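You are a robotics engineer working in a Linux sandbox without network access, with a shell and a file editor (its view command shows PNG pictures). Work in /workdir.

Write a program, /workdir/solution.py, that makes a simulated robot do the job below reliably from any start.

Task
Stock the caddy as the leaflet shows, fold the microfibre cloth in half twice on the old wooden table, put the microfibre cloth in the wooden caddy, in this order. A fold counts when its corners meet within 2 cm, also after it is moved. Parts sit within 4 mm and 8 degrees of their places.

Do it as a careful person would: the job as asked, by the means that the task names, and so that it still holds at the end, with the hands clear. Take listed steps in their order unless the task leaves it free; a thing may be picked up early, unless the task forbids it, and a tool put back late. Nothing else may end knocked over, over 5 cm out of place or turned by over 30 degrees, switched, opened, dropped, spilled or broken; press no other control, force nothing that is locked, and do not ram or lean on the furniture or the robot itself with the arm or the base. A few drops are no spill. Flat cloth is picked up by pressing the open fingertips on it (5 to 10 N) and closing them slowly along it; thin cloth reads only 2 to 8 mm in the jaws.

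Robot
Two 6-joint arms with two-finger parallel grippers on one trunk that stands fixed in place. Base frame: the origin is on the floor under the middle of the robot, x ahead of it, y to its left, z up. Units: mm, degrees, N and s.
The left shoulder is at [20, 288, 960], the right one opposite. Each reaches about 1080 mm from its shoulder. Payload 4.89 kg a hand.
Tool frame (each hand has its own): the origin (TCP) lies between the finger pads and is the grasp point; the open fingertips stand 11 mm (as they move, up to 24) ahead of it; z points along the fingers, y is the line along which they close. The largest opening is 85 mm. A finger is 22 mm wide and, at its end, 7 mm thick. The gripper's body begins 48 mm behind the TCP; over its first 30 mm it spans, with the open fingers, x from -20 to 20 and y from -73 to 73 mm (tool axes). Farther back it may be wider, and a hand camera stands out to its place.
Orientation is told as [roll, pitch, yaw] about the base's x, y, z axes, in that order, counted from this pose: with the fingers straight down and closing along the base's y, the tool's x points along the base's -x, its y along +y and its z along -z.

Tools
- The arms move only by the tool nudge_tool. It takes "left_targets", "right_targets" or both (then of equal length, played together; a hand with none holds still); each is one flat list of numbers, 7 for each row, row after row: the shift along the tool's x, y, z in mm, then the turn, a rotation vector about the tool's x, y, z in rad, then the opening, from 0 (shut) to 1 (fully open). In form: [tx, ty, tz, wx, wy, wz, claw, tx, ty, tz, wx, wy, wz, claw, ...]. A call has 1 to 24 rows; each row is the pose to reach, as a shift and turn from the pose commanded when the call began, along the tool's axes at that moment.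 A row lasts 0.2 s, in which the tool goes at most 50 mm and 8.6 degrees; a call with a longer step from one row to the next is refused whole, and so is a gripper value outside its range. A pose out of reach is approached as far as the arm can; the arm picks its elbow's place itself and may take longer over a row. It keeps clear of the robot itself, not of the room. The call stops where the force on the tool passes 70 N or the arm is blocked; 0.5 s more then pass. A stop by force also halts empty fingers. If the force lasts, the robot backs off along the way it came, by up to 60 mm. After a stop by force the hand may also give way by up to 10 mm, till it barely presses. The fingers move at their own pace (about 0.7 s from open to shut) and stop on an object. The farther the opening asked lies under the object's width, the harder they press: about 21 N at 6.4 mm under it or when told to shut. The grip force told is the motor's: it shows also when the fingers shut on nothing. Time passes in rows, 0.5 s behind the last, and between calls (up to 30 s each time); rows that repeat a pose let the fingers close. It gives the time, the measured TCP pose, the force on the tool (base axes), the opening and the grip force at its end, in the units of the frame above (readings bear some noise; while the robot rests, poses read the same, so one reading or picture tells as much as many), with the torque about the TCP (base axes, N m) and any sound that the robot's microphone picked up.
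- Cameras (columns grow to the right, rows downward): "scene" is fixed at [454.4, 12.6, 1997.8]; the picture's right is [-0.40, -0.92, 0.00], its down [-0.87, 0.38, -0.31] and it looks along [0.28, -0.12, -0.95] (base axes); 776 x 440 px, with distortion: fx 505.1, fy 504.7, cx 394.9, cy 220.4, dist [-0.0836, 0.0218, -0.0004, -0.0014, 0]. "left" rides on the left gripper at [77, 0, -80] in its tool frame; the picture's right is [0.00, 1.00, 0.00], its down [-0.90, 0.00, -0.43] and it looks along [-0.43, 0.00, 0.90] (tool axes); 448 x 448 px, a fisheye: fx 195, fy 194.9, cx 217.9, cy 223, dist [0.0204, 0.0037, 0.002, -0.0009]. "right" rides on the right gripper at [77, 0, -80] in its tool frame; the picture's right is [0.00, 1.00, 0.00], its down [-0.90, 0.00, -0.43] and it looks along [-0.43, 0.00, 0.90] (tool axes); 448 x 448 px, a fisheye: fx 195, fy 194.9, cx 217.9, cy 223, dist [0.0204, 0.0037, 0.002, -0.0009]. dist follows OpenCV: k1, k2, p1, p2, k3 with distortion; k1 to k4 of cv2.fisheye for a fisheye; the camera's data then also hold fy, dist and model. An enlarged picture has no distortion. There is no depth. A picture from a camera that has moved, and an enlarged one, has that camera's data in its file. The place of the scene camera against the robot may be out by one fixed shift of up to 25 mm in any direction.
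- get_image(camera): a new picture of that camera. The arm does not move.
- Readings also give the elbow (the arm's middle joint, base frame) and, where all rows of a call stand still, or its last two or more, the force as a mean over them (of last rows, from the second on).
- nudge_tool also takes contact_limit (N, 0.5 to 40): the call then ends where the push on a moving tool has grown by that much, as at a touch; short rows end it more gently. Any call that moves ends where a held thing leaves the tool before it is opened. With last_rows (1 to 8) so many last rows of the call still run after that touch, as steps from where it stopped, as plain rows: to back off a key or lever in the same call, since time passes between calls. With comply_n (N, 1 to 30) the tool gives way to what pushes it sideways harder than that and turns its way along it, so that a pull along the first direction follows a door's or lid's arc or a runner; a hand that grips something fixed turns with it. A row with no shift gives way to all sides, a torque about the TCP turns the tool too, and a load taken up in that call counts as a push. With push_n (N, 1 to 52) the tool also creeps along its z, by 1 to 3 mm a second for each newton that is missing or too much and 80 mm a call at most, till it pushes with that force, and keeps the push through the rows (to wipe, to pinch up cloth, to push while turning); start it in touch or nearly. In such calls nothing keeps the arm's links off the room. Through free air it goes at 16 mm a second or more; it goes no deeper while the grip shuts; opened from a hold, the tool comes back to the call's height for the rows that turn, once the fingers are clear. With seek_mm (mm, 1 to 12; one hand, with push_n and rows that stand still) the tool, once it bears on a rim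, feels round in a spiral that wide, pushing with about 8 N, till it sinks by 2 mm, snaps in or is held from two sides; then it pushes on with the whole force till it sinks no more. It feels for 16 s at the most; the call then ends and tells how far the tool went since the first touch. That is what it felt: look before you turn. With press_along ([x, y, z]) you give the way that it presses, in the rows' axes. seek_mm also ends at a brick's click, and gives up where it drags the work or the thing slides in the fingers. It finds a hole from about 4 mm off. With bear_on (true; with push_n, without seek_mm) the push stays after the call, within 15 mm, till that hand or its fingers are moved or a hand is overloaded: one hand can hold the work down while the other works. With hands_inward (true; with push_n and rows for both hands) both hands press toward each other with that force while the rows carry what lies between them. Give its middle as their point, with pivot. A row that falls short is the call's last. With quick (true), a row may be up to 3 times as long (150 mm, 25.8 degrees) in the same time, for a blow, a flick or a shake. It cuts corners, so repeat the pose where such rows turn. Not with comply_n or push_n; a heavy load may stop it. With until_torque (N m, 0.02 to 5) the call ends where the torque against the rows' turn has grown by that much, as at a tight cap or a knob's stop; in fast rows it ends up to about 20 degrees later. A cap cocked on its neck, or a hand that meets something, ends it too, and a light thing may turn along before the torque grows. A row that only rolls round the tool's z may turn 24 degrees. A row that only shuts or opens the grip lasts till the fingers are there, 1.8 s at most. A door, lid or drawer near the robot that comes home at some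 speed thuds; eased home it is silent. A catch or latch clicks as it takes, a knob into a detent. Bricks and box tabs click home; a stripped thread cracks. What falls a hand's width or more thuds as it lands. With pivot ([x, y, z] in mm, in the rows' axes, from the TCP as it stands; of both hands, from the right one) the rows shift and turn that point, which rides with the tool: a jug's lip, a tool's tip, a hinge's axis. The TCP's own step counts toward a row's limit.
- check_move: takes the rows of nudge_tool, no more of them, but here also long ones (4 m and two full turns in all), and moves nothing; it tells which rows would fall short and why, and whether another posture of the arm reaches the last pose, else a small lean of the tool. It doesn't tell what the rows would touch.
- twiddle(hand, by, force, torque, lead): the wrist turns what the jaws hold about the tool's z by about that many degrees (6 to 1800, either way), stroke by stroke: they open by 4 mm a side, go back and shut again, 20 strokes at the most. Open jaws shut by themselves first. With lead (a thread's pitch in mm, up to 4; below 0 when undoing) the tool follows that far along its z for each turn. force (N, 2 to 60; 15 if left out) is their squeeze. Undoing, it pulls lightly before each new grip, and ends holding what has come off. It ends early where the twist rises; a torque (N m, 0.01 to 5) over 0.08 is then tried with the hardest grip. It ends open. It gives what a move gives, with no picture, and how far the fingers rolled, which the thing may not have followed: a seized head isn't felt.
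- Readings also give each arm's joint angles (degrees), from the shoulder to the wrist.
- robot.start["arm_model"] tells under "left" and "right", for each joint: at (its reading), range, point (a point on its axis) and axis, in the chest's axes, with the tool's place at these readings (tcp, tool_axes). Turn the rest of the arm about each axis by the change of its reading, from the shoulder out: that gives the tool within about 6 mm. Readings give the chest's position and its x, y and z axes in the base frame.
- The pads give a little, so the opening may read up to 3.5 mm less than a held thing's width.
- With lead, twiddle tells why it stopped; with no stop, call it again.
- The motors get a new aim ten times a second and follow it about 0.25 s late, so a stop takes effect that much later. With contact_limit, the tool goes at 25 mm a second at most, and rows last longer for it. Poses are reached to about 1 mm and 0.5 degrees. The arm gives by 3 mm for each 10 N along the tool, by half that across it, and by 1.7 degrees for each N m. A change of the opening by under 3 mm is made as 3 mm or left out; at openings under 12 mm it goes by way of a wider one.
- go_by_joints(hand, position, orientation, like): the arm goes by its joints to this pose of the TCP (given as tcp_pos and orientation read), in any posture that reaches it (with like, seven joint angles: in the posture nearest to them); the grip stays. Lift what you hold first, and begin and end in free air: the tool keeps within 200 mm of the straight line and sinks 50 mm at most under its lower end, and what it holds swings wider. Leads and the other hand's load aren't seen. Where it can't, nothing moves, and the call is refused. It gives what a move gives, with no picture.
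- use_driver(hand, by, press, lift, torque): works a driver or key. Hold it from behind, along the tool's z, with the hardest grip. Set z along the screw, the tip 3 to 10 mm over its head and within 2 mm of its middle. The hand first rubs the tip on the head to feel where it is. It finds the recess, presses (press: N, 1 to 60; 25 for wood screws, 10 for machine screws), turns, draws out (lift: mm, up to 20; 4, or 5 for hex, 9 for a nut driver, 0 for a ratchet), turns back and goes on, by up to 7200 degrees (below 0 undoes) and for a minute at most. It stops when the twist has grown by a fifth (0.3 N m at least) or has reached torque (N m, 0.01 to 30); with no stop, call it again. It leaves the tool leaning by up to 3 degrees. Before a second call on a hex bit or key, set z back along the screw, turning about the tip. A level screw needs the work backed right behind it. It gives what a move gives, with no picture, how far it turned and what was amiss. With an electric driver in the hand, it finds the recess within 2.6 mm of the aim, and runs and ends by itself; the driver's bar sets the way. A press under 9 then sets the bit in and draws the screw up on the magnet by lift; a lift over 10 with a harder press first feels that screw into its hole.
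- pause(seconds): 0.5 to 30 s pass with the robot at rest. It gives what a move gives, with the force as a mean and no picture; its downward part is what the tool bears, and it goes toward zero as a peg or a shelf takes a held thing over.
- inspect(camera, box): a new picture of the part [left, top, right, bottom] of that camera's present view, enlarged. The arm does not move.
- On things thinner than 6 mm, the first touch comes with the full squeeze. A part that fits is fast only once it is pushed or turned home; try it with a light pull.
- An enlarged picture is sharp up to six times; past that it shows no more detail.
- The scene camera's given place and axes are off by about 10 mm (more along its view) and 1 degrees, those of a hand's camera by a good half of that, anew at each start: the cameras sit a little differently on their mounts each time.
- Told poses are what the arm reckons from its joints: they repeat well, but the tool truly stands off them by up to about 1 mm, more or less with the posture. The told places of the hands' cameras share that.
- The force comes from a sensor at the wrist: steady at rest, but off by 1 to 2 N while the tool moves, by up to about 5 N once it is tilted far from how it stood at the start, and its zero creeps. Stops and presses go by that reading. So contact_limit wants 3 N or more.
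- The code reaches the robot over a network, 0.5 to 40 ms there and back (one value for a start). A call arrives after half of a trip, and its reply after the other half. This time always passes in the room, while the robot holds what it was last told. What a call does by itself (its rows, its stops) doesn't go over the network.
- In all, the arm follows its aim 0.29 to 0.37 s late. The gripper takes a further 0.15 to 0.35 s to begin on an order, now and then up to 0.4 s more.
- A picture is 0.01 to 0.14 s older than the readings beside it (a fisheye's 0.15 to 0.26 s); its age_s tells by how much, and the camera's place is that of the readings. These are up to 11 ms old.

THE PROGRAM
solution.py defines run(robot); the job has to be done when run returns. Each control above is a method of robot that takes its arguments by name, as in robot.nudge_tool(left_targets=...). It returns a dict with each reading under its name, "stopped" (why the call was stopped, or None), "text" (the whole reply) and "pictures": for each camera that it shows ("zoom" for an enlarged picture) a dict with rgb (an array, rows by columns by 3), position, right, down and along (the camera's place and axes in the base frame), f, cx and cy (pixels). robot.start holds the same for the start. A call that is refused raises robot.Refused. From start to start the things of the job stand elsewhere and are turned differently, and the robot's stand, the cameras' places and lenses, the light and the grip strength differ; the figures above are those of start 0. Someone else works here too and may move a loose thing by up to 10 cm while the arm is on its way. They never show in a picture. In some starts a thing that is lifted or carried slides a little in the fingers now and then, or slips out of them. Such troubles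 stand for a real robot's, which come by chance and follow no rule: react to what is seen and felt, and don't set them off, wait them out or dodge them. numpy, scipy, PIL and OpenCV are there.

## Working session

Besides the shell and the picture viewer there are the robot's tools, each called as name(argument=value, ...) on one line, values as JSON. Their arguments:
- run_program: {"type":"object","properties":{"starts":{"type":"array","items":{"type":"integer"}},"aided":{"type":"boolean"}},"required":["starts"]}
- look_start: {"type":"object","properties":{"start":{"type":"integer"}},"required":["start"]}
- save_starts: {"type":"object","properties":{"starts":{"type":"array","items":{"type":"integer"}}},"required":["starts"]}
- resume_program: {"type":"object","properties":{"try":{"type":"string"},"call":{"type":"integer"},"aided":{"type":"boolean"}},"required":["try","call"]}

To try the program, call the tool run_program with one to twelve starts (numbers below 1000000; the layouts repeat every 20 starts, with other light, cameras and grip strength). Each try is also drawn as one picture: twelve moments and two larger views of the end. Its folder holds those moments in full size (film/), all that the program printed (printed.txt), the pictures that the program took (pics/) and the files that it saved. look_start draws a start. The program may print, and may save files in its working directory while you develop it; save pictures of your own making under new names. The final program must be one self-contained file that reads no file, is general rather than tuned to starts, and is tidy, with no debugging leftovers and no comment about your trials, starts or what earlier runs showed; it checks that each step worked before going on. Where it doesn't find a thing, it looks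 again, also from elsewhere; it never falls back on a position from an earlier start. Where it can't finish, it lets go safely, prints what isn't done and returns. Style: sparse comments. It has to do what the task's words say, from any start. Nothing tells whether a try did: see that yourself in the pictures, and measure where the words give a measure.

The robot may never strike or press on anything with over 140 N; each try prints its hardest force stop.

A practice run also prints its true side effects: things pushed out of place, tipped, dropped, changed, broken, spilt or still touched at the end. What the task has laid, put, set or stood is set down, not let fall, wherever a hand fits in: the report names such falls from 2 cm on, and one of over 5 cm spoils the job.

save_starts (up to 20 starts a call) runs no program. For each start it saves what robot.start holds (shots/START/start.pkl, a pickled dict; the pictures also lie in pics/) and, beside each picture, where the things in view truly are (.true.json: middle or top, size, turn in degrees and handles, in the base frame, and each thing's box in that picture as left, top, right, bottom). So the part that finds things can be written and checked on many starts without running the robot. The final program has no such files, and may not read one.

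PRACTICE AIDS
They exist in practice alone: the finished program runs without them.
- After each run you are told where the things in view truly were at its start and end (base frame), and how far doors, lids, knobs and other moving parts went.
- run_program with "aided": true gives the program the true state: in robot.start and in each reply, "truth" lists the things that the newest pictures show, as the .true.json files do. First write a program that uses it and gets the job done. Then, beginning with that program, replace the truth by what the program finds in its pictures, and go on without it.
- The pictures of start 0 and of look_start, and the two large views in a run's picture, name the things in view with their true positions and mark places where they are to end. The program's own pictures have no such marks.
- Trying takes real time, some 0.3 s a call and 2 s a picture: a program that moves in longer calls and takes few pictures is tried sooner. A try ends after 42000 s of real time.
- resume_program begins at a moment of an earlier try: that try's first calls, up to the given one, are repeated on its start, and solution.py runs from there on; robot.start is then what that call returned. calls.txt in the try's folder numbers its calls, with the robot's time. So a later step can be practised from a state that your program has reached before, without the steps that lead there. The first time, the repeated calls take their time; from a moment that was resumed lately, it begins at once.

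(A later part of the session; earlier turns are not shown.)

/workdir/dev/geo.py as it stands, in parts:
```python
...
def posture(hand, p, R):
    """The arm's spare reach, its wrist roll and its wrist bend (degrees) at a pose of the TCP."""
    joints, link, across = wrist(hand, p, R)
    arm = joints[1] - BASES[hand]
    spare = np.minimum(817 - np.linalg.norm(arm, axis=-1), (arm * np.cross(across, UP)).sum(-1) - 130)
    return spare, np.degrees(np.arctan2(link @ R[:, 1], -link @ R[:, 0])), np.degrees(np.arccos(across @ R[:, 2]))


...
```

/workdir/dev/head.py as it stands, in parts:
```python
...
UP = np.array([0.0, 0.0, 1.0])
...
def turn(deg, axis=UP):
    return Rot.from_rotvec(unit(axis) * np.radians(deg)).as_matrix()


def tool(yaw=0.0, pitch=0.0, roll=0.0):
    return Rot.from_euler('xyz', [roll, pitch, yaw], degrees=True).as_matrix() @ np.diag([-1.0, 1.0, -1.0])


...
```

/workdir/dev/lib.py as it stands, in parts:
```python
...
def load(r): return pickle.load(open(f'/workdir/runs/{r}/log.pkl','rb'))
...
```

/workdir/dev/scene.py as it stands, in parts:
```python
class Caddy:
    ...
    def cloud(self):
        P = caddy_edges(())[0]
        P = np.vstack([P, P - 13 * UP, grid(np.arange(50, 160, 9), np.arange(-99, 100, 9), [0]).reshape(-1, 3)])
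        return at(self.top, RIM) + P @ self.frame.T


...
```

```bash
cd /workdir && cat dev/stock.py dev/rep.py dev/lib.py
```

```text
NOISE = np.array([[0.8], [0.012]])


def in_hand(kind, pitch, depth):
    """An item in the tool's frame, gripped at an angle to its axis with the fingertips that far past it."""
    R = tool(0, pitch)
    p = kind.hold[0] * UP - (tips(kind.hold[1]) - depth) * R[:, 2]
    return Thing(kind, -p @ R, UP @ R)


def best_pose(held, thing, gap, points, dislike, least=2.5):
    """The hand's best pose for having the held item where the thing is: score, position and rotation."""
    best = -100.0, None, None
    shut, lowest = held.kind.hold[1], thing.cloud()[:, 2].min()
    points = points[np.argsort(np.linalg.norm(points - thing.middle, axis=1))[:3000]]
    for angle in np.arange(0, 360, 7.5):
        R = thing.frame @ turn(angle) @ held.frame.T
        p = thing.foot - R @ held.foot
        if R[2, 2] > -0.46 or abs(R[2, 1]) > 0.3:
            continue
        if not all(reachable('right', q, R) for q in (p, at(p, ABOVE_ALL + max(underhang(R, shut), p[2] - lowest)))):
            continue
        room, cost = 16.0, dislike(p, R) + 15 * abs(R[2, 1])
        for lift, width in ((0, shut + gap), (0, shut), (25, shut + gap), (55, shut + gap), (90, shut + gap)):
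            if room - cost > best[0]:
                room = min(room, clearance(p + lift * UP, R, width, points))
        if room > least and room - cost > best[0]:
            best = room - cost, p, R
    return best


class Stocker:
    """Puts the items in their holes with the right hand."""

    def __init__(self, bench):
        self.bench, self.body = bench, bench.body
        self.held = self.bias = None
        self.failed = []

    def pose(self):
        return self.body.pos('right'), self.body.rot('right')

    def carried(self):
        return [self.held.moved(*self.pose())] if self.held else []

    def move(self, *stops, **options):
        """Moves through the stops and tells whether it got there; a lost item ends the attempt."""
        stopped = self.body.go(*({'right': stop} for stop in stops), **options)
        if self.held and (self.body.width('right') < 4 or 'left the tool' in (stopped or '')):
            self.held = None
            raise Retry('it slipped from the fingers')
        return not stopped

    def travel(self, p, R, claw=None):
        """Goes toward the place above a pose. A held item goes low and slowly, and only part of a long way at a time."""
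        bench, start = self.bench, self.pose()
        shape = hand_cloud(max(self.body.width('right'), 85 * (claw or 0)))
        points, ground = bench.obstacles(), lambda P: np.full(P.shape[:-1], ABOVE_ALL - LIFT)
        if self.held:
            shape = np.vstack([shape, self.held.cloud()])
            points, ground = np.vstack([points, bench.caddy.cloud()]), bench.caddy.ground
        for margin in (8, 4, 0) if self.held else (24, 12, 8, 4, 0):
            stops = route(start, (p, R), shape, points, ground, margin, bench.edge + 40)
            if stops:
                break
        else:
            raise Retry('no clear way')
        note('travel', margin, len(stops), np.array([s[0] for s in stops[::6] + stops[-1:]]).round().astype(int).tolist())
        if self.held:
            self.move(*stops[:18 if len(stops) > 24 else 24], hold=2, contact_limit=5)
        elif margin < 24:
            self.move(*[(*stop, claw) for stop in stops], step=12, hold=2)
        else:
            self.move(*[(*stop, claw) for stop in stops], hold=2)

    def goals(self, kind):
        """Where an item may be put: in its hole, else stood or laid in the compartment to be gripped anew."""
        caddy = self.bench.caddy
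        back = -caddy.frame[:, 0]
        lying = caddy.point(-55, 0, FLOOR + kind.hold[1] / 2) - back * kind.parts[-1][1] / 2
        return [caddy.seated(kind), Thing(kind, caddy.point(-65, 0, FLOOR)), Thing(kind, lying, back)]

    def plan_placing(self, held, goal, now):
        bench, kind = self.bench, held.kind
        rim = at(goal.foot, RIM) + kind.hole[2] * ring(12)

        def dislike(p, R):
            seen = self.body.view_from(p + (RIM + 7 - FLOOR) * UP, R, kind.hold[1]).sees(rim, bench.things(kind))
            return 8 * (1 - seen.mean()) + 0.02 * way('right', p, now, p, R)[2]

        return best_pose(held, goal, 8, np.vstack([bench.obstacles(kind), bench.caddy.cloud()]), dislike,
                         -1 if self.held else 2.5)

    def plan_grip(self, thing):
        """The best grip of an item: how it will lie in the hand, the hand's pose and which goal it is good for."""
        kind, now = thing.kind, self.pose()[1]
        points = np.vstack([self.bench.obstacles(kind), self.bench.caddy.cloud()])

        def dislike(p, R):
            again = sum(np.linalg.norm(rotvec(R.T @ other)) < 0.6 for other in self.failed)
            return 8 * again + 0.02 * way('right', p, now, p, R)[2]

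        if thing.stands:
            grips = [(pitch, 10, max(0.35 * pitch, -0.2 * pitch)) for pitch in (0, -12, 12, -24, 24, -34, 34)]
        else:
            grips = [(side * pitch, depth, -0.6 * depth) for side in (-1, 1) for depth in (10, 5, 1)
                     for pitch in (30, 38, 45, 52, 60, 75, 90, 105, 120, 135, 150)]
        best = -np.inf, None
        for pitch, depth, cost in grips:
            held = in_hand(kind, pitch, depth)
            score, p, R = best_pose(held, thing, 16, points, dislike)
            for i, goal in enumerate(self.goals(kind)):
                further = np.linalg.norm(goal.middle - thing.middle) > 25 or goal.axis @ thing.axis < 0.9
                if p is not None and further and score - cost - 25 * i + 16 > best[0]:
                    placing, q, _ = self.plan_placing(held, goal, R)
                    if q is not None and score - cost - 25 * i + placing > best[0]:
                        best = score - cost - 25 * i + placing, (held, p, R, i)
        note('plan', best[0], best[1] and (best[1][3], round(np.degrees(np.arccos(min(1, -best[1][2][2, 2]))))))
        if best[1] is None:
            raise Retry('no grip within reach')
        return best[1]

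    def search(self, kind, near):
        """Looks for an item from more and more places."""
        bench, views = self.bench, []
        bench.forget(kind)
        x, y = np.clip(near[:2], [540, -420], [800, 100])
        for eye, yaw in (((x - 50, y, 1090), 0), ((x, y - 110, 1090), 70), ((x, y + 110, 1090), -70), ((560, -400, 1130), 0),
                         ((820, -380, 1120), 0), ((700, 130, 1150), 0), ((690, -150, 1170), 120)):
            views.append(self.body.look_from(eye, tool(yaw)))
            bench.follow_caddy(views[-1])
            if len(views) > 1 and bench.locate(views[-3:], kind, (x, y), 450, 0.38, False):
                return bench.follow_things(views[-1], kind)
        raise Retry('it is nowhere to be seen')

    def sight(self, kind):
        """Looks at an item from close by; tells whether all is where it was thought to be."""
        bench, view = self.bench, self.body.look()
        thing, places = bench.loose[kind], bench.places()
        bench.follow_caddy(view)
        seen = any(bench.locate([view], kind, thing.middle, span, least, thing.stands)
                   for span, least in ((15, 0.22), (130, 0.33)))
        if not seen or kind in bench.filled:
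            raise Retry('it is not where it was')
        bench.follow_things(view, kind)
        return not bench.changed(places)

    def approach(self, kind):
        """Brings the open hand just over an item; returns the pose to grip it in and the goal that this is good for."""
        bench, claw = self.bench, (kind.hold[1] + 16) / 85
        for _ in range(5):
            held, p, R, goal = self.plan_grip(bench.loose[kind])
            self.travel(p, R, claw)
            over = bench.loose[kind].cloud()[:, 2].max() + 8 + tips(85 * claw)
            if self.sight(kind) and self.move((at(p, over),), contact_limit=4) and self.sight(kind):
                p = p + at(bench.loose[kind].middle - held.moved(p, R).middle, 0)
                self.move((at(p, over),), hold=1)
                return p, goal
            self.rise()
        raise Retry('it does not keep still')

    def pick(self, kind):
        """Grips an item; returns which goal it is to go to."""
        bench, body = self.bench, self.body
        p, goal = self.approach(kind)
        if not self.move((p,), contact_limit=4) and body.pos('right')[2] > p[2] + 4:
            raise Retry('the fingers met something')
        body.still({'right': [0] * 4})
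        note('grip', body.width('right'), body.read['right_finger_force'], body.read['right_contact_force'])
        if abs(body.width('right') - kind.hold[1] + 2) > 6:
            raise Retry('the grip missed')
        thing = bench.loose.pop(kind)
        p, R = self.pose()
        seen = thing.moved(-p @ R, R.T)
        self.held, self.bias = Thing(kind, seen.foot * [1, 0, 1], seen.axis * [1, 0, 1]), np.zeros((2, 3))
        if thing.stands:
            change, rating = self.look_at_held()
            note('reference', rating, change[0], np.degrees(change[1]))
            if rating > 0.35 and np.linalg.norm(change[0]) < 6:
                self.bias = change
        if bench.caddy.ground(thing.middle) == RIM:
            self.move((p + 45 * UP,), step=10)
        return goal

    def look_at_held(self):
        """How far the held item's foot and axis seem to have moved in the fingers, and a rating."""
        held, thing = self.held, self.carried()[0]
        view = self.body.look(np.vstack([thing.cloud(), thing.foot - 45 * thing.axis]))
        before = Thing(held.kind, *[held.foot, held.axis] + self.bias)
        now, rating = held_thing(view, before, [self.bench.caddy, *self.bench.things()])
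        return np.array([now.foot - before.foot, now.axis - before.axis]), rating

    def aim(self, goal):
        """Looks at the caddy and at the held item; returns the hand's pose that brings the item to its goal."""
        bench, kind = self.bench, self.held.kind
        view = self.body.look()
        found = bench.follow_caddy(view, self.carried())
        bench.follow_things(view, held=self.carried())
        foot = self.carried()[0].foot
        if foot[2] > RIM + 12 or bench.caddy.ground(foot) < RIM:
            change, rating = self.look_at_held()
            slid, swung = (change - np.clip(change, -NOISE, NOISE)) * [1, 0, 1] * (rating > 0.35)
            self.held = Thing(kind, self.held.foot + slid, self.held.axis + swung)
            note('held', rating, change[0], np.degrees(change[1]), thing=self.carried()[0])
        return found, *self.plan_placing(self.held, self.goals(kind)[goal], self.pose()[1])[1:]

    def place(self, goal):
        """Brings the held item to its goal and lets go of it there."""
        bench, body, kind = self.bench, self.body, self.held.kind
        found, (_, p, R) = False, self.plan_placing(self.held, self.goals(kind)[goal], self.pose()[1])
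        for _ in range(18):
            here = self.pose()[0]
            if p is None:
                goal = min(goal + 1, 2)
            elif max(way('right', *self.pose(), at(p, here[2]), R)[1:]) > 9:
                self.travel(p, R)
            elif not found:
                self.move((at(here, min(here[2] + 30, p[2] + 130)),), step=10, hold=2)
            elif self.lower(p, R, goal == 0):
                break
            found, p, R = self.aim(goal)
        else:
            raise Failed(f'the {kind.name} would not go in')
        thing, self.held = self.carried()[0], None
        body.still({'right': [(kind.hold[1] + 8) / 85] * 5})
        self.rise()
        if goal == 0 and thing.foot[2] < FLOOR + 5:
            bench.filled.append(kind)
        else:
            view = body.look()
            bench.follow_caddy(view, [thing])
            bench.locate([view], kind, thing.middle, 15, 0.22, thing.stands)

    def lower(self, p, R, hole):
        """Lowers the held item till it touches; tells whether it is down."""
        body = self.body
        self.move((at(p, body.pos('right')[2]), R), hold=2)
        self.move((p - 6 * UP,), contact_limit=4)
        note('lower', body.pos('right')[2] - p[2], body.read['right_contact_force'])
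        if hole and 8 < body.pos('right')[2] - p[2] < 34:
            body.still({'right': [0, 0]}, push_n=8, seek_mm=5, press_along=(-UP @ R).tolist())
            note('seek', body.pos('right') - p, body.read['right_contact_force'])
        if body.pos('right')[2] < p[2] + 17:
            return True
        self.move((body.pos('right') + 25 * UP,), step=10, hold=2)
        return False

    def rise(self):
        p, R = self.pose()
        self.move((at(p, max(p[2], ABOVE_ALL + underhang(R, 0))),), step=25)

    def set_down(self):
        """Lowers what the hand still holds till it bears on something, and lets go."""
        if self.held:
            width, self.held = self.held.kind.hold[1], None
            self.move((self.body.pos('right') - 200 * UP,), contact_limit=4)
            self.body.still({'right': [(width + 10) / 85] * 5})
            self.rise()

    def check(self):
        """Looks at the stocked caddy from two sides and sees to any item that isn't in its hole."""
        bench, deck = self.bench, self.bench.caddy.point(100, 0, 1060)
        views = []
        for offset, yaw, pitch in (([-130, -60, 0], 20, -20), ([-20, -130, 0], 85, -20)):
            views.append(self.body.look_from(deck + offset, tool(yaw, pitch)))
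            bench.follow_caddy(views[-1])
        for kind in KINDS:
            if not bench.locate(views, kind, bench.caddy.seated(kind).foot, 10, 0.2):
                bench.forget(kind)
            self.stock(kind)

    def stock(self, kind):
        bench, trouble, self.failed = self.bench, None, []
        near = bench.caddy.top + [0, -200, 0]
        for _ in range(8):
            try:
                if kind not in bench.loose and kind not in bench.filled:
                    self.search(kind, near)
                if kind in bench.filled:
                    return
                self.place(self.pick(kind))
            except Retry as error:
                note('RETRY', kind.name, error)
                trouble, near = error, self.body.pos('right')
                self.failed.append(self.pose()[1])
                if self.held:
                    raise Failed(f'{kind.name}: {error}')
                self.body.still({'right': [(kind.hold[1] + 16) / 85] * 4})
                self.rise()
                bench.forget(kind)
        raise Failed(f'{kind.name}: {trouble}')
import sys,glob,re
for d in sorted(glob.glob(f'/workdir/runs/{sys.argv[1]}_start*'),key=lambda d:int(d.split('start')[1])):
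    try: L=open(d+'/notes.txt').read().split('\n')
    except Exception: print(d,'no notes'); continue
    print('##',d.split('_')[-1],L[-2][:30])
    last=None
    for i,l in enumerate(L):
        if re.search('RETRY|STOP|seek|drag|heard|reach|Error',l) or ('TRUTH' in l and ('caddy' in l or not re.search(r'\] [0-3]$',l))): print('  ',l[:130])
        elif ' held ' in l:
            v=[abs(float(x)) for x in re.findall(r'-?\d+\.\d*',l)[:7]]
            if v[0]<0.4 or max(v[1:4])>3.5 or max(v[4:7])>2.5: print('  ',l[:130])
        elif ' locate ' in l and ' 2 10 ' in l:
            if float(l.split(' 2 10 ')[1].split()[0])<0.4: print('  ',l[:110])
        elif 'in place' in l and float(l.split()[-1])<0.85: print('  ',l)
        elif ' pinch ' in l: print('    pinch',re.findall(r'\((\d+\.\d)',l))
        elif '  true ' in l:
            if l!=last and int(l.split('max')[1])<400: print('  ',l.strip()[5:], '|', re.sub(r' +',' ',L[i-2].split(']')[1])[:7])
            last=l
import sys,pickle,os,time
for f in os.environ.get('PARTS','head geo see').split():
    exec(open(f'/workdir/dev/{f}.py').read())
np.set_printoptions(precision=2, suppress=True, linewidth=200)
def load(r): return pickle.load(open(f'/workdir/runs/{r}/log.pkl','rb'))
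def V(e,fix=np.zeros(6)): return View(e['pic'],fix,(e['p'],e['R'],e['w']))
def sheet(ims,cols,name='pics/m.png'):
    h=max(i.shape[0] for i in ims); w=max(i.shape[1] for i in ims)
    ims=[np.pad(i,((0,h-i.shape[0]),(0,w-i.shape[1]),(0,0))) for i in ims]
    while len(ims)%cols: ims.append(ims[0]*0)
    cv2.imwrite(name,np.vstack([np.hstack(ims[i:i+cols]) for i in range(0,len(ims),cols)])[...,::-1])
def dots(im,uv,col=(0,255,255),k=1):
    for u in uv*k+(k-1)/2:
        if 0<=u[0]<im.shape[1]-.5 and 0<=u[1]<im.shape[0]-.5: im[int(round(u[1])),int(round(u[0]))]=col
    return im
kind=lambda n:([k for k in KINDS if k.name.split()[-1] in n]+[None])[0]
def logs(): 
    F=pickle.load(open('/workdir/dev/fix.pkl','rb'))
    for s in range(4):
        L,T=load(f'014_start{s}'); yield s,[e for e in L if e['pic'].get('model')=='fisheye'],T,F[s]
    for s in (4,5,6,7,8,9,14,19):
        L,T=load(f'016_start{s}'); yield s,L,T,T['fix']
def truths(T): return {kind(n).name:Thing(kind(n),at(t['centre'],t['foot_top_z'][0])) for k,t in T.items() if isinstance(k,tuple) for n in [k[0]] if kind(n) and 'oil can' not in n and 'green oil' not in n and t['size'][2]<125 and 'vice' not in n}
```

```bash
cd /workdir && cat dev/see.py dev/scene.py
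```

```text
class Boxes:
    """Boxes in a frame, as something that hides the view."""

    def __init__(self, p, R, boxes):
        self.p, self.R, self.boxes = p, R, np.array(boxes, float)

    def blocks(self, eye, P, grow=0.0):
        o, d = (eye - self.p) @ self.R, (P - eye) @ self.R
        d = np.where(np.abs(d) < 1e-6, 1e-6, d)
        hit = np.zeros(P.shape[:-1], bool)
        for low, high in self.boxes:
            a, b = (low - grow - o) / d, (high + grow - o) / d
            enter, leave = np.minimum(a, b).max(-1), np.maximum(a, b).min(-1)
            hit |= (enter <= leave) & (enter <= 1) & (leave >= 0)
        return hit


class View:
    """A picture with its camera. fix: how that camera truly sits (shift, turn), in its own axes."""

    def __init__(self, pic, fix, hand=None):
        self.pic, self.hand = pic, hand
        self.rgb = np.asarray(pic['rgb'])
        self.f = np.array([pic['f'], pic.get('fy', pic['f'])], float)
        self.c = np.array([pic['cx'], pic['cy']]) - 0.5
        self.fisheye = pic.get('model') == 'fisheye'
        self.told = Rot.from_matrix(np.array([pic[k] for k in ('right', 'down', 'along')], float).T)
        self.tone = np.sqrt(self.rgb.astype('f4'))
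        self.tints = None
        self.mount(fix)

    def mount(self, fix):
        self.eye = np.asarray(self.pic['position'], float) + self.told.apply(fix[:3])
        self.axes = (self.told * Rot.from_rotvec(fix[3:])).as_matrix()

    def project(self, P):
        d = (P - self.eye) @ self.axes
        if self.fisheye:
            r = np.maximum(np.hypot(d[..., 0], d[..., 1]), 1e-9)
            a = np.minimum(np.arctan2(r, d[..., 2]), 1.5)
            s = a * np.polyval([*self.pic['dist'][::-1], 1], a * a) / r
        else:
            s = 1 / np.maximum(d[..., 2], 1e-3)
        return d[..., :2] * s[..., None] * self.f + self.c

    def inside(self, uv):
        ok = ((uv > 4) & (uv < np.array(self.rgb.shape[1::-1]) - 5)).all(-1)
        return ok & (np.linalg.norm(uv - self.c, axis=-1) < 212) if self.fisheye else ok

    def sees(self, P, things=()):
        """Which points are in the picture, hidden neither by the hand nor by the things."""
        p, R, width = self.hand
        ok = self.inside(self.project(P)) & ~Boxes(p, R, hand_boxes(width)[:-1]).blocks(self.eye, P)
        for thing in things:
            ok &= ~thing.blocks(self.eye, P, 1.5)
        return ok

    def flat(self, image, P):
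        uv = self.project(P).astype('f4')
        return cv2.remap(image, uv[..., 0], uv[..., 1], cv2.INTER_LINEAR, borderMode=cv2.BORDER_REPLICATE)

    def tint(self, colour):
        """How well each pixel fits a colour, from 0 to 1."""
        if self.tints is None:
            h, s, v = cv2.split(cv2.cvtColor(cv2.GaussianBlur(self.rgb.astype('f4') / 255, (0, 0), 0.6),
                                             cv2.COLOR_RGB2HSV))
            h, v = (h + 60) % 360 - 60, v / np.percentile(v, 85)
            self.tints = {name: ramp(h, a, b) * ramp(h, d, c) * ramp(s, *strong) * ramp(v, 0.06, 0.14)
                          for name, (a, b, c, d, strong) in HUES.items()}
            self.tints.update(white=ramp(s, 0.36, 0.16) * ramp(v, 0.25, 0.55), any=np.ones_like(v),
                              black=ramp(v, 0.5, 0.33) * ramp(s, 0.55, 0.38), pale=1 - s,
                              grey=ramp(v, 0.85, 0.55) * ramp(s, 0.4, 0.24))
        return self.tints[colour]

    def shows(self, colour, P):
        uv = np.round(self.project(P)).astype(int)
        return self.tint(colour)[np.clip(uv[..., 1], 0, len(self.rgb) - 1), np.clip(uv[..., 0], 0, self.rgb.shape[1] - 1)]

    def edges(self, P, T, reach, image=None):
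        """The strongest edge within reach (px) of each point, across its tangent: place, normal, strength."""
        uv = self.project(P)
        t = unit(self.project(P + 0.2 * T) - uv)
        n = t[:, ::-1] * [1, -1]
        s = np.arange(-reach - 2.5, reach + 2.6, 0.5)
        cut = 0
        for k in (-1, 0, 1):
            q = ((uv + k * t)[:, None] + n[:, None] * s[:, None]).astype('f4')
            cut = cut + cv2.remap(self.tone if image is None else image, q[..., 0], q[..., 1], cv2.INTER_CUBIC,
                                  borderMode=cv2.BORDER_REPLICATE) / 3
        g = np.linalg.norm(np.atleast_3d(gaussian_filter1d(cut, 1.5, axis=1, order=1)), axis=2)
        peaks = g * (g >= maximum_filter(g, (1, 3))) * np.exp(-0.5 * (s / reach) ** 2)
        i = np.argmax(peaks[:, 4:-4], 1) + 4
        a, b, c = (g[np.arange(len(i)), i + k] for k in (-1, 0, 1))
        off = s[i] + 0.5 * np.clip(0.5 * (a - c) / np.minimum(a - 2 * b + c, -1e-6), -1, 1)
        return uv + n * off[:, None], n, b * (b >= np.maximum(a, c))

    def contrast(self, P, T, shifts):
        """For each shift of the points, how much of them lies on edges along their tangents, from 0 to 1."""
        step = max(1.0, 1.2 * self.f[0] / np.linalg.norm(P.mean(0) - self.eye))
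        n = unit(self.project(P + 0.2 * T) - self.project(P))[:, ::-1] * [step, -step]
        uv = self.project(P + shifts[:, None])
        a, b = (cv2.remap(self.tone, *cv2.split((uv + s * n).astype('f4')), cv2.INTER_LINEAR,
                          borderMode=cv2.BORDER_REPLICATE) for s in (-1, 1))
        change = np.linalg.norm(a - b, axis=2)
        return (change / (change + 1.2)).mean(1)

    def misfit(self, P, found, normals):
        return ((self.project(P) - found) * normals).sum(1)

    def support(self, P, T, mm=0.7):
        """How well an edge bears out each point, from 0 to 1."""
        slack = max(0.8, mm * self.f[0] / np.median(np.linalg.norm(P - self.eye, axis=1)))
        found, n, strength = self.edges(P, T, 3 * slack)
        return ramp(strength, 0.04, 0.14) * ramp(np.abs(self.misfit(P, found, n)), 1.6 * slack, 0.6 * slack)


def solve(residuals, x, scale=0.7):
    """Least squares that shrugs off outliers."""
    for loss in ('soft_l1', 'cauchy'):
        x = x + least_squares(lambda d: residuals(x + d), np.zeros(len(x)), loss=loss, f_scale=scale,
                              x_scale='jac', max_nfev=25).x
    return x


def track(view, pose, outline, place, reaches, prior=None):
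    """Fits pose to the picture's edges. outline(pose) gives model points and tangents, place their frame."""
    for reach in reaches:
        P, T = outline(pose)
        if len(P) < 12:
            break
        o, R = place(pose)
        scale = view.f[0] / np.median(np.linalg.norm(o + P @ R.T - view.eye, axis=1))
        found, n, strength = view.edges(o + P @ R.T, T @ R.T, max(1.5, reach * scale))
        weight = ramp(strength, 0.03, 0.15)

        def residuals(q):
            o, R = place(q)
            return np.r_[weight * view.misfit(o + P @ R.T, found, n), prior(q) if prior else []]

        pose = solve(residuals, pose, max(0.6, 0.25 * scale))
    return pose


def caddy_frame(pose):
    return np.array([pose[0], pose[1], pose[3]]), turn(pose[2])


def caddy_edges(filled):
    """Points and tangents of the edges of the caddy's top."""
    P, T = [], []
    for kind in KINDS:
        if kind not in filled:
            x, y, r = kind.hole
            P.append([x, y, 0] + r * ring(40))
            T.append(np.cross(UP, ring(40)))
    for x0, x1, y in ((-160, 160, 103), (-154, 45, 97)):
        corners = np.array([[x0, -y, 0], [x1, -y, 0], [x1, y, 0], [x0, y, 0]], float)
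        for a, b in zip(corners, np.roll(corners, -1, 0)):
            P.append(np.linspace(a, b, int(np.linalg.norm(b - a) / 5))[1:-1])
            T.append(np.tile(unit(b - a), (len(P[-1]), 1)))
    return np.vstack(P), np.vstack(T)


def caddy_guesses(view, near, span, filled, things, height):
    """The likeliest poses (x, y, yaw, height) of the caddy within span of a point."""
    cell, pad = 2.0, 100
    steps = np.arange(-int(span / cell) - pad, int(span / cell) + pad + 1) * cell
    G = grid(near[0] + steps, near[1] + steps, [height])[:, :, 0]
    seen = view.sees(G, things).astype('f4')
    flat = cv2.GaussianBlur(view.flat(view.tone, G), (0, 0), 0.7)
    gx, gy = np.gradient(flat, axis=(0, 1))
    energy = (gx * gx + gy * gy).sum(2) + 0.05
    fields = [cv2.GaussianBlur(f / energy * seen, (0, 0), 0.7) for f in ((gx * gx - gy * gy).sum(2), 2 * (gx * gy).sum(2))]
    P, T = caddy_edges(filled)
    guesses = []
    for yaw in np.arange(-42, 42.1, 1.5):
        i, j = np.round((P @ turn(yaw).T)[:, :2] / cell + pad).astype(int).T
        t = T @ turn(yaw).T
        masks = np.zeros((3, 2 * pad + 1, 2 * pad + 1), 'f4')
        masks[:, i, j] = t[:, 1] ** 2 - t[:, 0] ** 2, -2 * t[:, 0] * t[:, 1], np.ones(len(t))
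        a, b, count = (cv2.matchTemplate(f, m, cv2.TM_CCORR) for f, m in zip(fields + [seen], masks))
        score = (a + b) / np.maximum(count, 0.45 * len(P))
        for _ in range(2):
            i, j = np.unravel_index(score.argmax(), score.shape)
            guesses.append((score[i, j], np.r_[G[i + pad, j + pad, :2], yaw, height]))
            score[max(i - 2, 0):i + 3, max(j - 2, 0):j + 3] = 0
    return [pose for _, pose in sorted(guesses, key=lambda g: -g[0])[:4]]


def fit_caddy(view, pose, filled, things, loose=False):
    """Refines a pose of the caddy (its height too, if loose) and rates it from 0 to 1."""
    P, T = caddy_edges(filled)

    def outline(q):
        o, R = caddy_frame(q)
        ok = view.sees(o + P @ R.T, things)
        return P[ok], T[ok]

    height = pose[3]
    pose = track(view, pose, outline, lambda q: caddy_frame(q if loose else [*q[:3], height]),
                 (5, 4, 3, 2, 1.5) if loose else (2.5, 2, 1.2), lambda q: [0.01 * (q[3] - height)])
    (p, t), (o, R) = outline(pose), caddy_frame(pose)
    if len(p) < 40:
        return pose, 0.0
    return pose, view.support(o + p @ R.T, t @ R.T, 1.2 if loose else 0.7).sum() / max(len(p), 0.3 * len(P))


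def find_caddy(view, near, span, filled=(), things=(), height=RIM, loose=False):
    guesses = caddy_guesses(view, near, span, filled, things, height)
    return max((fit_caddy(view, g, filled, things, loose) for g in guesses), key=lambda fit: fit[1])


def calibrate(views, poses):
    """The camera's true mounting and the caddy's pose from several views of it, with the share of edges that agree."""
    P, T = caddy_edges(())
    poses = list(poses)
    x = np.r_[np.zeros(6), np.mean(poses, 0)]
    for reach in (4, 2.5):
        marks = []
        for view, pose in zip(views, poses):
            o, R = caddy_frame(pose)
            ok = view.sees(o + P @ R.T)
            found, n, strength = view.edges(o + P[ok] @ R.T, T[ok] @ R.T, reach)
            marks.append((P[ok][strength > 0.08], found[strength > 0.08], n[strength > 0.08]))

        def residuals(x):
            o, R = caddy_frame(x[6:])
            for view in views:
                view.mount(x[:6] * MOUNT)
            return np.concatenate([v.misfit(o + p @ R.T, found, n) for v, (p, found, n) in zip(views, marks)])

        x = solve(residuals, x)
        agree = np.split(np.abs(residuals(x)) < 1.5, np.cumsum([len(m[0]) for m in marks])[:-1])
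        poses = [x[6:]] * len(views)
    return x[:6] * MOUNT, x[6:], min(a.mean() for a in agree)


MOUNT = np.array([1, 1, 1, 0.003, 0.003, 0.003])


class Caddy:
    def __init__(self, pose):
        self.pose = np.array(pose, float)
        self.top, self.frame = caddy_frame(self.pose)

    def point(self, x, y, z):
        return at(self.top + self.frame @ [x, y, 0], z)

    def seated(self, kind):
        return Thing(kind, self.point(*kind.hole[:2], FLOOR))

    def ground(self, P):
        """The height of the wood under the points, with the holes taken as closed."""
        x, y = np.moveaxis((P - self.top) @ self.frame, -1, 0)[:2]
        within = (x > -154) & (x < 45) & (np.abs(y) < 97)
        return np.where(within, FLOOR, np.where((np.abs(x) < 160) & (np.abs(y) < 103), RIM, TABLE))

    def blocks(self, eye, P, grow=0.0):
        hit = np.zeros(P.shape[:-1], bool)
        for z in (RIM - 1, RIM - 9, RIM - 17):
            t = (eye[2] - z) / np.maximum(eye[2] - P[..., 2:], 1)
            hit |= (P[..., 2] < z - grow) & (self.ground(eye + t * (P - eye)) > z)
        return hit

    def cloud(self):
        P = caddy_edges(())[0]
        P = np.vstack([P, P - 13 * UP, grid(np.arange(50, 160, 9), np.arange(-99, 100, 9), [0]).reshape(-1, 3)])
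        return at(self.top, RIM) + P @ self.frame.T


def page(across, up):
    """Points of the leaflet's front page, from the middle of its footprint."""
    across, up = np.broadcast_arrays(np.asarray(across, float), np.asarray(up, float))
    return np.stack([96 * up - 88, 210 * across, 265 * up], -1).reshape(-1, 3)


def find_leaflet(views, near):
    """The middle and the turn of the leaflet that stands behind the caddy, and a rating."""
    t = np.linspace(0, 1, 9)
    inner = np.vstack([page(1.9 * t - 0.95, 0.03), page(-0.965, 0.8 * t), page(0.965, 0.8 * t)])
    outer = np.vstack([page(1.9 * t - 0.95, 0.0) - [14, 0, 0], page(-1.07, 0.8 * t), page(1.07, 0.8 * t)])
    feet = near + grid(np.arange(220, 560, 8), np.arange(-160, 480, 8), [0]).reshape(-1, 3)
    best = -1.0, None, None
    for yaw in range(-27, 28, 3):
        total, count = np.zeros((2, len(feet)))
        for view in views:
            A, B = (feet[:, None] + P @ turn(yaw).T for P in (inner, outer))
            seen = view.sees(A[:, 1::3]).repeat(3, 1)
            a, b = (view.flat(view.tint('pale'), P) for P in (A, B))
            total += (seen * view.shows('white', A) * np.tanh((a - b) / 0.08)).sum(1)
            count += seen.sum(1)
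        rating = total / (count + 15)
        if rating.max() > best[0]:
            best = rating.max(), feet[rating.argmax()], yaw
    return best[1], best[2], best[0]


def leaflet_cloud(foot, yaw):
    front = page(*np.meshgrid(np.linspace(-1.02, 1.02, 36), np.linspace(0, 1, 24))) - [5, 0, 0]
    return foot + np.vstack([front, front[np.abs(front[:, 1]) > 205] * [-1, 1, 1]]) @ turn(yaw).T


def find_edge(views, caddy):
    """The x of the table's near edge, and a rating."""
    xs = np.arange(caddy.top[0] - 420, caddy.top[0] - 140)
    G = grid(xs, caddy.top[1] + np.arange(-160, 480, 8), [TABLE])[:, :, 0]
    total, count = np.zeros((2, len(xs)))
    for view in views:
        seen = view.sees(G, [caddy])
        near, far = (sum(view.flat(view.tone[..., 0], G + [s * d, 0, 0]) for d in (2, 5, 9)) / 3 for s in (-1, 1))
        total += (seen * np.tanh((far - near) / 2)).sum(1)
        count += seen.sum(1)
    rating = gaussian_filter1d(total / (count + 20), 2)
    return float(xs[rating.argmax()]), rating.max()


def find_cloth(view, near, things):
    """The cloth's outline, and the share of it that is in plain view."""
    steps = np.arange(-330, 331)
    G = grid(near[0] + steps, near[1] + steps, [TABLE + 8])[:, :, 0]
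    blue = view.flat(view.tone[..., 2] - view.tone[..., 0], G)
    seen = cv2.resize(view.sees(G[::4, ::4], things).astype('u1'), blue.shape, interpolation=cv2.INTER_NEAREST)
    sure = (view.flat(view.tint('blue'), G) > 0.7) & (seen > 0)
    if sure.sum() < 3000:
        return None, 0.0
    mask = (blue > 0.3 * np.median(blue[sure]) - 0.3) & (view.flat(cv2.dilate(view.tint('blue'), np.ones((5, 5))), G) > 0.8)
    mask = cv2.morphologyEx(mask.astype('u1') * seen, cv2.MORPH_OPEN, np.ones((5, 5), 'u1'))
    contours = [c[:, 0] for c in cv2.findContours(mask, cv2.RETR_EXTERNAL, cv2.CHAIN_APPROX_NONE)[0]
                if cv2.contourArea(c) > 3000]
    if not contours:
        return None, 0.0
    j, i = max(contours, key=lambda c: cv2.contourArea(c) * np.exp(-np.linalg.norm(c.mean(0) - 330) / 150)).T
    return G[i, j], cv2.erode(seen, np.ones((9, 9), 'u1'), borderValue=0)[i, j].mean()


class Patch:
    """A four-cornered piece of cloth. corners: near left, near right, far right, far left."""

    def __init__(self, outline):
        points = outline[:, :2].astype('f4')
        yaw = (cv2.minAreaRect(points)[2] + 45) % 90 - 45
        ways = np.array([[-1, 1, 0], [-1, -1, 0], [1, -1, 0], [1, 1, 0]]) @ turn(yaw).T
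        reach = outline @ ways.T
        self.corners = nl, nr, fr, fl = np.array([outline[r > r.max() - 2.5].mean(0) for r in reach.T])
        self.outline, self.middle = outline, self.corners.mean(0)
        self.yaw = heading(fr + fl - nr - nl)
        self.frame = turn(self.yaw)
        self.sides = np.linalg.norm(self.corners - np.roll(self.corners, -1, 0), axis=1)
        self.size = np.array([self.sides[1::2].mean(), self.sides[::2].mean()])
        self.area = cv2.contourArea(points)
```

```bash
cd /workdir && cat dev/items.py
```

```text
SIDEWAYS = grid(np.arange(-8, 9, 2), np.arange(-8, 9, 2), [0]).reshape(-1, 3)
STANDING, FREE = np.array([9, 9, 0, 0, 0]), np.array([5, 5, 5, 6, 6])


def upright(axis):
    """A frame whose z is the axis."""
    x = unit(np.cross([0.0, 1.0, 0.0] if abs(axis[1]) < 0.8 else UP, axis))
    return np.c_[x, np.cross(axis, x), axis]


class Thing:
    """One of the round items, by the middle of its foot and its axis."""

    def __init__(self, kind, foot, axis=UP):
        self.kind, self.foot, self.axis = kind, np.array(foot, float), unit(axis)
        self.frame = upright(self.axis)
        self.length = kind.parts[-1][1]
        self.radius = max(part[2] for part in kind.parts)
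        self.middle = self.foot + self.axis * self.length / 2
        self.stands = self.axis[2] > 0.96

    def moved(self, p, R):
        return Thing(self.kind, p + R @ self.foot, R @ self.axis)

    def cloud(self):
        P = [[0, 0, z] + r * ring(int(r) + 6) for a, b, r, _ in self.kind.parts
             for z in np.linspace(a, b, int((b - a) / 9) + 2)]
        P += [[0, 0, z] + r * ring(int(r) + 1) for z in (0, self.length) for r in (0, self.kind.parts[-1][2] / 2)]
        return self.foot + np.vstack(P) @ self.frame.T

    def blocks(self, eye, P, grow=0.0, reach=1.0):
        """Which lines of sight from the eye to the points pass through it."""
        o, d = (eye - self.foot) @ self.frame, (P - eye) @ self.frame
        dz = np.where(np.abs(d[..., 2]) < 1e-6, 1e-6, d[..., 2])
        closest = -(d[..., :2] @ o[:2]) / np.maximum((d[..., :2] ** 2).sum(-1), 1e-9)
        hit = np.zeros(P.shape[:-1], bool)
        for a, b, r, _ in self.kind.parts:
            ta, tb = (a - grow - o[2]) / dz, (b + grow - o[2]) / dz
            lo, hi = np.maximum(np.minimum(ta, tb), 0), np.minimum(np.maximum(ta, tb), reach)
            t = np.clip(closest, lo, hi)[..., None]
            hit |= (lo < hi) & (np.linalg.norm(o[:2] + t * d[..., :2], axis=-1) < r + grow)
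        return hit

    def outline(self, view, things=()):
        """Points and tangents, in its own frame, of its contour and of the borders between its colours."""
        eye = (view.eye - self.foot) @ self.frame
        P, T, border = [], [], []
        parts = self.kind.parts
        for i, (a, b, r, colour) in enumerate(parts):
            n = ring(int(3 * r) + 4)
            for z, other in ((a, parts[max(i - 1, 0)][3]), (b, colour)):
                P.append([0, 0, z] + r * n)
                T.append(np.cross(UP, n))
                border += [other != colour] * len(n)
            if np.hypot(*eye[:2]) > r + 1:
                angle = np.degrees(np.arccos(r / np.hypot(*eye[:2])))
                count = max(0, int((b - a) / 2.5))
                for side in (-1, 1):
                    edge = r * turn(heading(eye) + side * angle)[:, 0]
                    P.append(edge + np.linspace(a, b, count + 2)[1:-1, None] * UP)
                    T.append(np.tile(UP, (count, 1)))
                    border += [False] * count
        P, T = np.vstack(P), np.vstack(T)
        W = self.foot + P @ self.frame.T
        ok = np.where(border, ~self.blocks(view.eye, W, -0.1), ~self.blocks(view.eye, W, -0.1, 9.0))
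        ok &= view.sees(W, things)
        return P[ok], T[ok]

    def skin(self):
        """Points, normals, areas and colours of its surface, in its own frame."""
        P, N, area, colours = [], [], [], []
        parts = self.kind.parts
        for a, b, r, colour in parts:
            count = int((b - a) / 10) + 1
            for z in np.linspace(a, b, 2 * count + 1)[1::2]:
                P.append([0, 0, z] + 0.9 * r * ring(8))
                N.append(ring(8))
                area += [(b - a) / count * r * np.pi / 4] * 8
                colours += [colour] * 8
        for (_, _, r, colour), z, side in ((parts[0], 0, -1), (parts[-1], self.length, 1)):
            P.append([0, 0, z] + 0.75 * r * ring(8))
            N.append(np.tile(side * UP, (8, 1)))
            area += [r * r * np.pi / 8] * 8
            colours += [colour] * 8
        return np.vstack(P), np.vstack(N), np.array(area), colours


def fit_thing(view, thing, slack, things=(), reaches=(3, 2, 1.2)):
    """Refines a thing's pose from its edges. slack: how far it may shift and tilt along its own axes."""
    def place(q):
        q = q * slack
        return thing.foot + thing.frame @ q[:3], thing.frame @ Rot.from_rotvec([q[3] / 60, q[4] / 60, 0]).as_matrix()

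    def outline(q):
        o, R = place(q)
        now = Thing(thing.kind, o, R[:, 2])
        return [v @ now.frame.T @ R for v in now.outline(view, things)]

    o, R = place(track(view, np.zeros(5), outline, place, reaches, lambda q: np.repeat(0.4 * q, 12)))
    return Thing(thing.kind, o, R[:, 2])


def colour_match(views, kind, feet, axis, things=()):
    """How well the pictures' colours fit the item at each of these feet, from 0 to 1."""
    model = Thing(kind, np.zeros(3), axis)
    P, N, area, colours = model.skin()
    level = np.round(2 * P[:, 2] / model.length).astype(int)
    P, N, ends, colours = P @ model.frame.T, N @ model.frame.T, N[:, 2] != 0, np.array(colours)
    spine = feet[:, None] + np.outer([0.1, 0.5, 0.9], axis) * model.length
    groups = [(name, end, (colours == name) & (ends == end)) for name in set(colours) - {'any'} for end in (False, True)]
    hits, shown, weights = np.zeros((3, len(groups), len(feet)))
    around, count = np.zeros((2, len(feet)))
    for view in views:
        line = view.eye - spine[:, 1]
        size = (view.f[0] / np.linalg.norm(line, axis=1)) ** 2
        seen, line = view.sees(spine, things), unit(line)
        weight = np.maximum(line @ N.T - 0.25, 0) * area * size[:, None]
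        for i, (name, end, group) in enumerate(groups):
            w = weight[:, group] * seen[:, level[group]]
            glare = 0.25 * (end and name in HUES)
            hits[i] += (w * np.maximum(view.shows(name, feet[:, None] + P[group]), glare)).sum(1)
            shown[i] += w.sum(1)
            weights[i] += weight[:, group].sum(1) + 0.03 * (not end) * area[group].sum() * size
        side = unit(np.cross(axis, line) + 1e-6)[:, None] * (model.radius + 7)
        out = view.shows(kind.parts[0][3], np.concatenate([spine + side, spine - side], 1))
        around += (out * np.tile(seen, 2)).mean(1)
        count += seen.mean(1)
    share = np.sqrt(weights) / np.maximum(np.sqrt(weights).sum(0), 1e-6)
    match = np.exp((share * np.log(0.02 + (hits + 0.01 * weights) / (shown + 0.05 * weights + 1e-6))).sum(0))
    return match * (1 - 0.6 * around / np.maximum(count, 1e-6)) * ramp(count, 0.3, 0.9)


def edge_match(view, thing, things=()):
    P, T = thing.outline(view, things)
    return view.support(thing.foot + P @ thing.frame.T, T @ thing.frame.T).mean() if len(P) > 15 else 0.0


def settle(views, thing, shifts, things):
    """Tries small shifts of a guess against colours and edges: rating, thing and the picture that shows it best."""
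    outlines = [thing.outline(view, things) for view in views]
    i = np.argmax([len(P) * v.f[0] / np.linalg.norm(v.eye - thing.middle) for v, (P, _) in zip(views, outlines)])
    view, (P, T) = views[i], outlines[i]
    if len(P) < 15:
        return 0.0, thing, view
    edges = view.contrast(thing.foot + P @ thing.frame.T, T @ thing.frame.T, shifts)
    rating = edges * np.sqrt(colour_match(views, thing.kind, thing.foot + shifts, thing.axis, things))
    return rating.max(), Thing(thing.kind, thing.foot + shifts[rating.argmax()], thing.axis), view


def best_thing(views, kind, guesses, slack, things=(), shifts=SIDEWAYS, keep=10):
    """The best of the guesses, a list of (feet, axis), fitted to the pictures, and its rating from 0 to 1."""
    ranked = []
    for feet, axis in guesses:
        match = colour_match(views, kind, feet, axis, things) if len(feet) else np.zeros(1)
        for _ in range(8):
            i = match.argmax()
            if match[i] > 0.15:
                ranked.append((match[i], Thing(kind, feet[i], axis)))
                match = match * (np.linalg.norm(feet - feet[i], axis=1) > 14)
    ranked.sort(key=lambda r: -r[0])
    ranked = sorted((settle(views, thing, shifts, things) for _, thing in ranked[:keep]), key=lambda r: -r[0])
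    best = None, 0.0
    for rough, thing, view in ranked[:3]:
        if rough > 0.75 * ranked[0][0]:
            thing = fit_thing(view, thing, slack, things)
            colours = colour_match(views, kind, thing.foot[None], thing.axis, things)[0]
            best = max(best, (thing, colours * edge_match(view, thing, things)), key=lambda b: b[1])
    return best


def fallen(kind, spots, ground):
    """Guesses for an item that lies, leans or stands on its head with its middle over one of the spots."""
    length = kind.parts[-1][1]
    along, radii = np.array([(z - length / 2, r) for a, b, r, _ in kind.parts for z in (a, (a + b) / 2, b)]).T
    guesses = [(spots + length * UP, -UP)] if length < 70 else []
    for yaw, rise in grid(np.arange(0, 360, 15), [-18, 0, 18]).reshape(-1, 2):
        axis = turn(yaw) @ turn(rise, [0, -1, 0])[:, 0]
        under = ground(spots[:, None] + np.outer(along, axis))
        middles = np.c_[spots[:, :2], (under + radii - along * axis[2]).max(1)]
        guesses.append((middles[(rise == 0) | (rise * (under[:, -1] - under[:, 0]) > 0)] - axis * length / 2, axis))
    return guesses


def held_thing(view, held, things):
    """Where the held item lies in the tool's frame now, and a rating: it may have slid or swung in the fingers."""
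    p, R, _ = view.hand
    kind = held.kind
    grip = held.foot - held.axis * (held.foot[2] - 14) / held.axis[2] if held.axis[2] < -0.7 else held.middle
    best = held, 0.0
    for swings, sides in (([-5, -2.5, 0, 2.5, 5], [0]), (np.arange(-40, 41, 5), np.arange(-12, 13, 3))):
        guesses = [held.moved(p, R)]
        for swing in swings:
            S = turn(swing, [0, 1, 0])
            thing = held.moved(grip - S @ grip, S)
            slides = grid(np.arange(kind.hold[0] - held.length - 8, 7), sides).reshape(-1, 2)
            slides = slides @ [thing.axis, np.cross([0, 1, 0], thing.axis)] @ R.T
            guesses.append(settle([view], thing.moved(p, R), slides, things)[:2])
        for thing in guesses[:1] + [g[1] for g in sorted(guesses[1:], key=lambda g: -g[0])[:3]]:
            for slack in ([1, 1, 1, 0, 0], [1, 1, 1, 0.6, 0.6]):
                thing = fit_thing(view, thing, np.array(slack), things, (2, 1.2))
                colours = colour_match([view], kind, thing.foot[None], thing.axis, things)[0]
                now = thing.moved(-p @ R, R.T)
                rating = edge_match(view, thing, things) * np.sqrt(colours)
                best = max(best, (now, rating - min(0.12, 1.2 * np.linalg.norm(now.axis - held.axis))), key=lambda b: b[1])
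        if best[1] > 0.5:
            break
    return best
```

```bash
cd /workdir && cat > /tmp/r.py <<'E'
import os,json,glob
os.environ['PARTS']='head geo see items scene'
exec(open('/workdir/dev/lib.py').read())
AB={'left': ([0, 60, 0], -90), 'right': ([0, -60, 0], 90)}
for s in range(20):
    T=json.load(open(glob.glob(f'/workdir/shots/{s}/pics/*scene.true.json')[0]))
    T=T if isinstance(T,list) else T.get('things',T)
    cad=[t for t in T if 'caddy' in t['name'] and 'centre' in t][0]; tab=[t for t in T if 'table' in t['name']]; cl=[t for t in T if 'cloth' in t['name']][0]
    edge=(tab[0].get('centre') or tab[0]['top'])[0]-401
    c=Caddy([*cad['centre'][:2],cad['yaw']+90,780]); wall=c.cloud()[:,1].max()
    y=max(wall+70,min(100,cl['centre'][1]+6))+80
    out=[]
    for tilt in (0,12,16):
        S=turn(tilt,[0,1,0]); p=np.array([edge+190,y,770])+20*S[:,2]
        out.append([int(posture(h,p+S@o+40*UP,S@tool(t))[0]) for h,(o,t) in AB.items()])
    print(s,edge,cad['centre'][:2],int(cad['yaw']+90),int(wall),int(y),out)
E
python /tmp/r.py; grep -h -A2 ' cloth ' runs/022_start120/notes.txt | head -14; grep -h 'pinch' runs/021_start1*/notes.txt | head -6
```

```text
0 489.0 [730.0, -178.0] 0 -75 180 [[274, 97], [217, 52], [197, 36]]
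1 489.0 [698.0, -45.0] 0 58 208 [[282, 79], [223, 34], [204, 19]]
2 439.0 [631.0, -246.0] -1 -140 180 [[322, 134], [265, 90], [245, 75]]
3 439.0 [668.0, -184.0] -2 -75 180 [[322, 134], [265, 90], [245, 75]]
4 439.0 [690.0, -135.0] 3 -24 180 [[322, 134], [265, 90], [245, 75]]
5 439.0 [678.0, -143.0] 0 -40 180 [[322, 134], [265, 90], [245, 75]]
6 489.0 [722.0, -184.0] 3 -73 180 [[274, 97], [217, 52], [197, 36]]
7 539.0 [748.0, -131.0] 1 -25 180 [[226, 59], [168, 12], [149, -3]]
8 489.0 [687.0, -43.0] 0 60 210 [[282, 77], [224, 33], [204, 18]]
9 439.0 [632.0, -157.0] 0 -54 180 [[322, 134], [265, 90], [245, 75]]
10 439.0 [647.0, -142.0] -4 -28 180 [[322, 134], [265, 90], [245, 75]]
11 439.0 [634.0, -137.0] -1 -31 180 [[322, 134], [265, 90], [245, 75]]
12 439.0 [648.0, -145.0] 0 -42 180 [[322, 134], [265, 90], [245, 75]]
13 439.0 [654.0, -130.0] 0 -27 180 [[322, 134], [265, 90], [245, 75]]
14 539.0 [731.0, -183.0] 2 -74 180 [[226, 59], [168, 12], [149, -3]]
15 439.0 [641.0, -94.0] 0 9 180 [[322, 134], [265, 90], [245, 75]]
16 439.0 [661.0, -150.0] -4 -36 180 [[322, 134], [265, 90], [245, 75]]
17 489.0 [696.0, -102.0] 0 1 180 [[274, 97], [217, 52], [197, 36]]
18 489.0 [766.0, -142.0] 2 -33 180 [[274, 97], [217, 52], [197, 36]]
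19 539.0 [762.0, -96.0] -1 9 180 [[226, 59], [168, 12], [149, -3]]
 16    37 cloth 1.00 [697.2 126.5 758. ] -7.45 [317.4 317.6 317.5 317.8] 1.00 
        seen 556,305 523,-11 838,-52 871,264 
        true 519,-11,753 874,269,753 553,310,754 839,-53,754 max462
--
 33    78 cloth 1.00 [705.  185.9 758. ] -0.39 [158.3 324.7 154.7 325.1] 1.02 
        seen 547,266 538,108 863,108 872,262 
        true 534,107,753 854,106,753 540,112,759 861,108,760 max327
--
 51   125 cloth 1.00 [626.7 185.2 758. ] -1.87 [157.1 166.5 161.6 158.1] 1.05 
        seen 548,266 543,109 709,102 707,263 
        true 556,107,753 547,114,757 541,110,761 549,111,771 max15
--
 71   169 cloth 1.00 [639.7 184.5 758. ] -1.33 [158.  162.7 164.  158.5] 1.05 
        seen 559,265 560,107 722,101 717,265 
142   325 pinch (7.1, 23.7, 777.5) (8.7, 14.8, 776.8)
159   364 pinch (9.2, 22.2, 780.9) (9.7, 23.2, 779.5)
177   406 pinch (11.5, 24.0, 785.3) (12.4, 23.1, 784.8)
141   330 pinch (4.8, 20.5, 777.2) (7.6, 21.0, 778.0)
158   374 pinch (11.6, 12.8, 780.3) (10.0, 16.1, 781.0)
176   419 pinch (16.0, 18.5, 785.5) (12.8, 19.7, 785.2)
```

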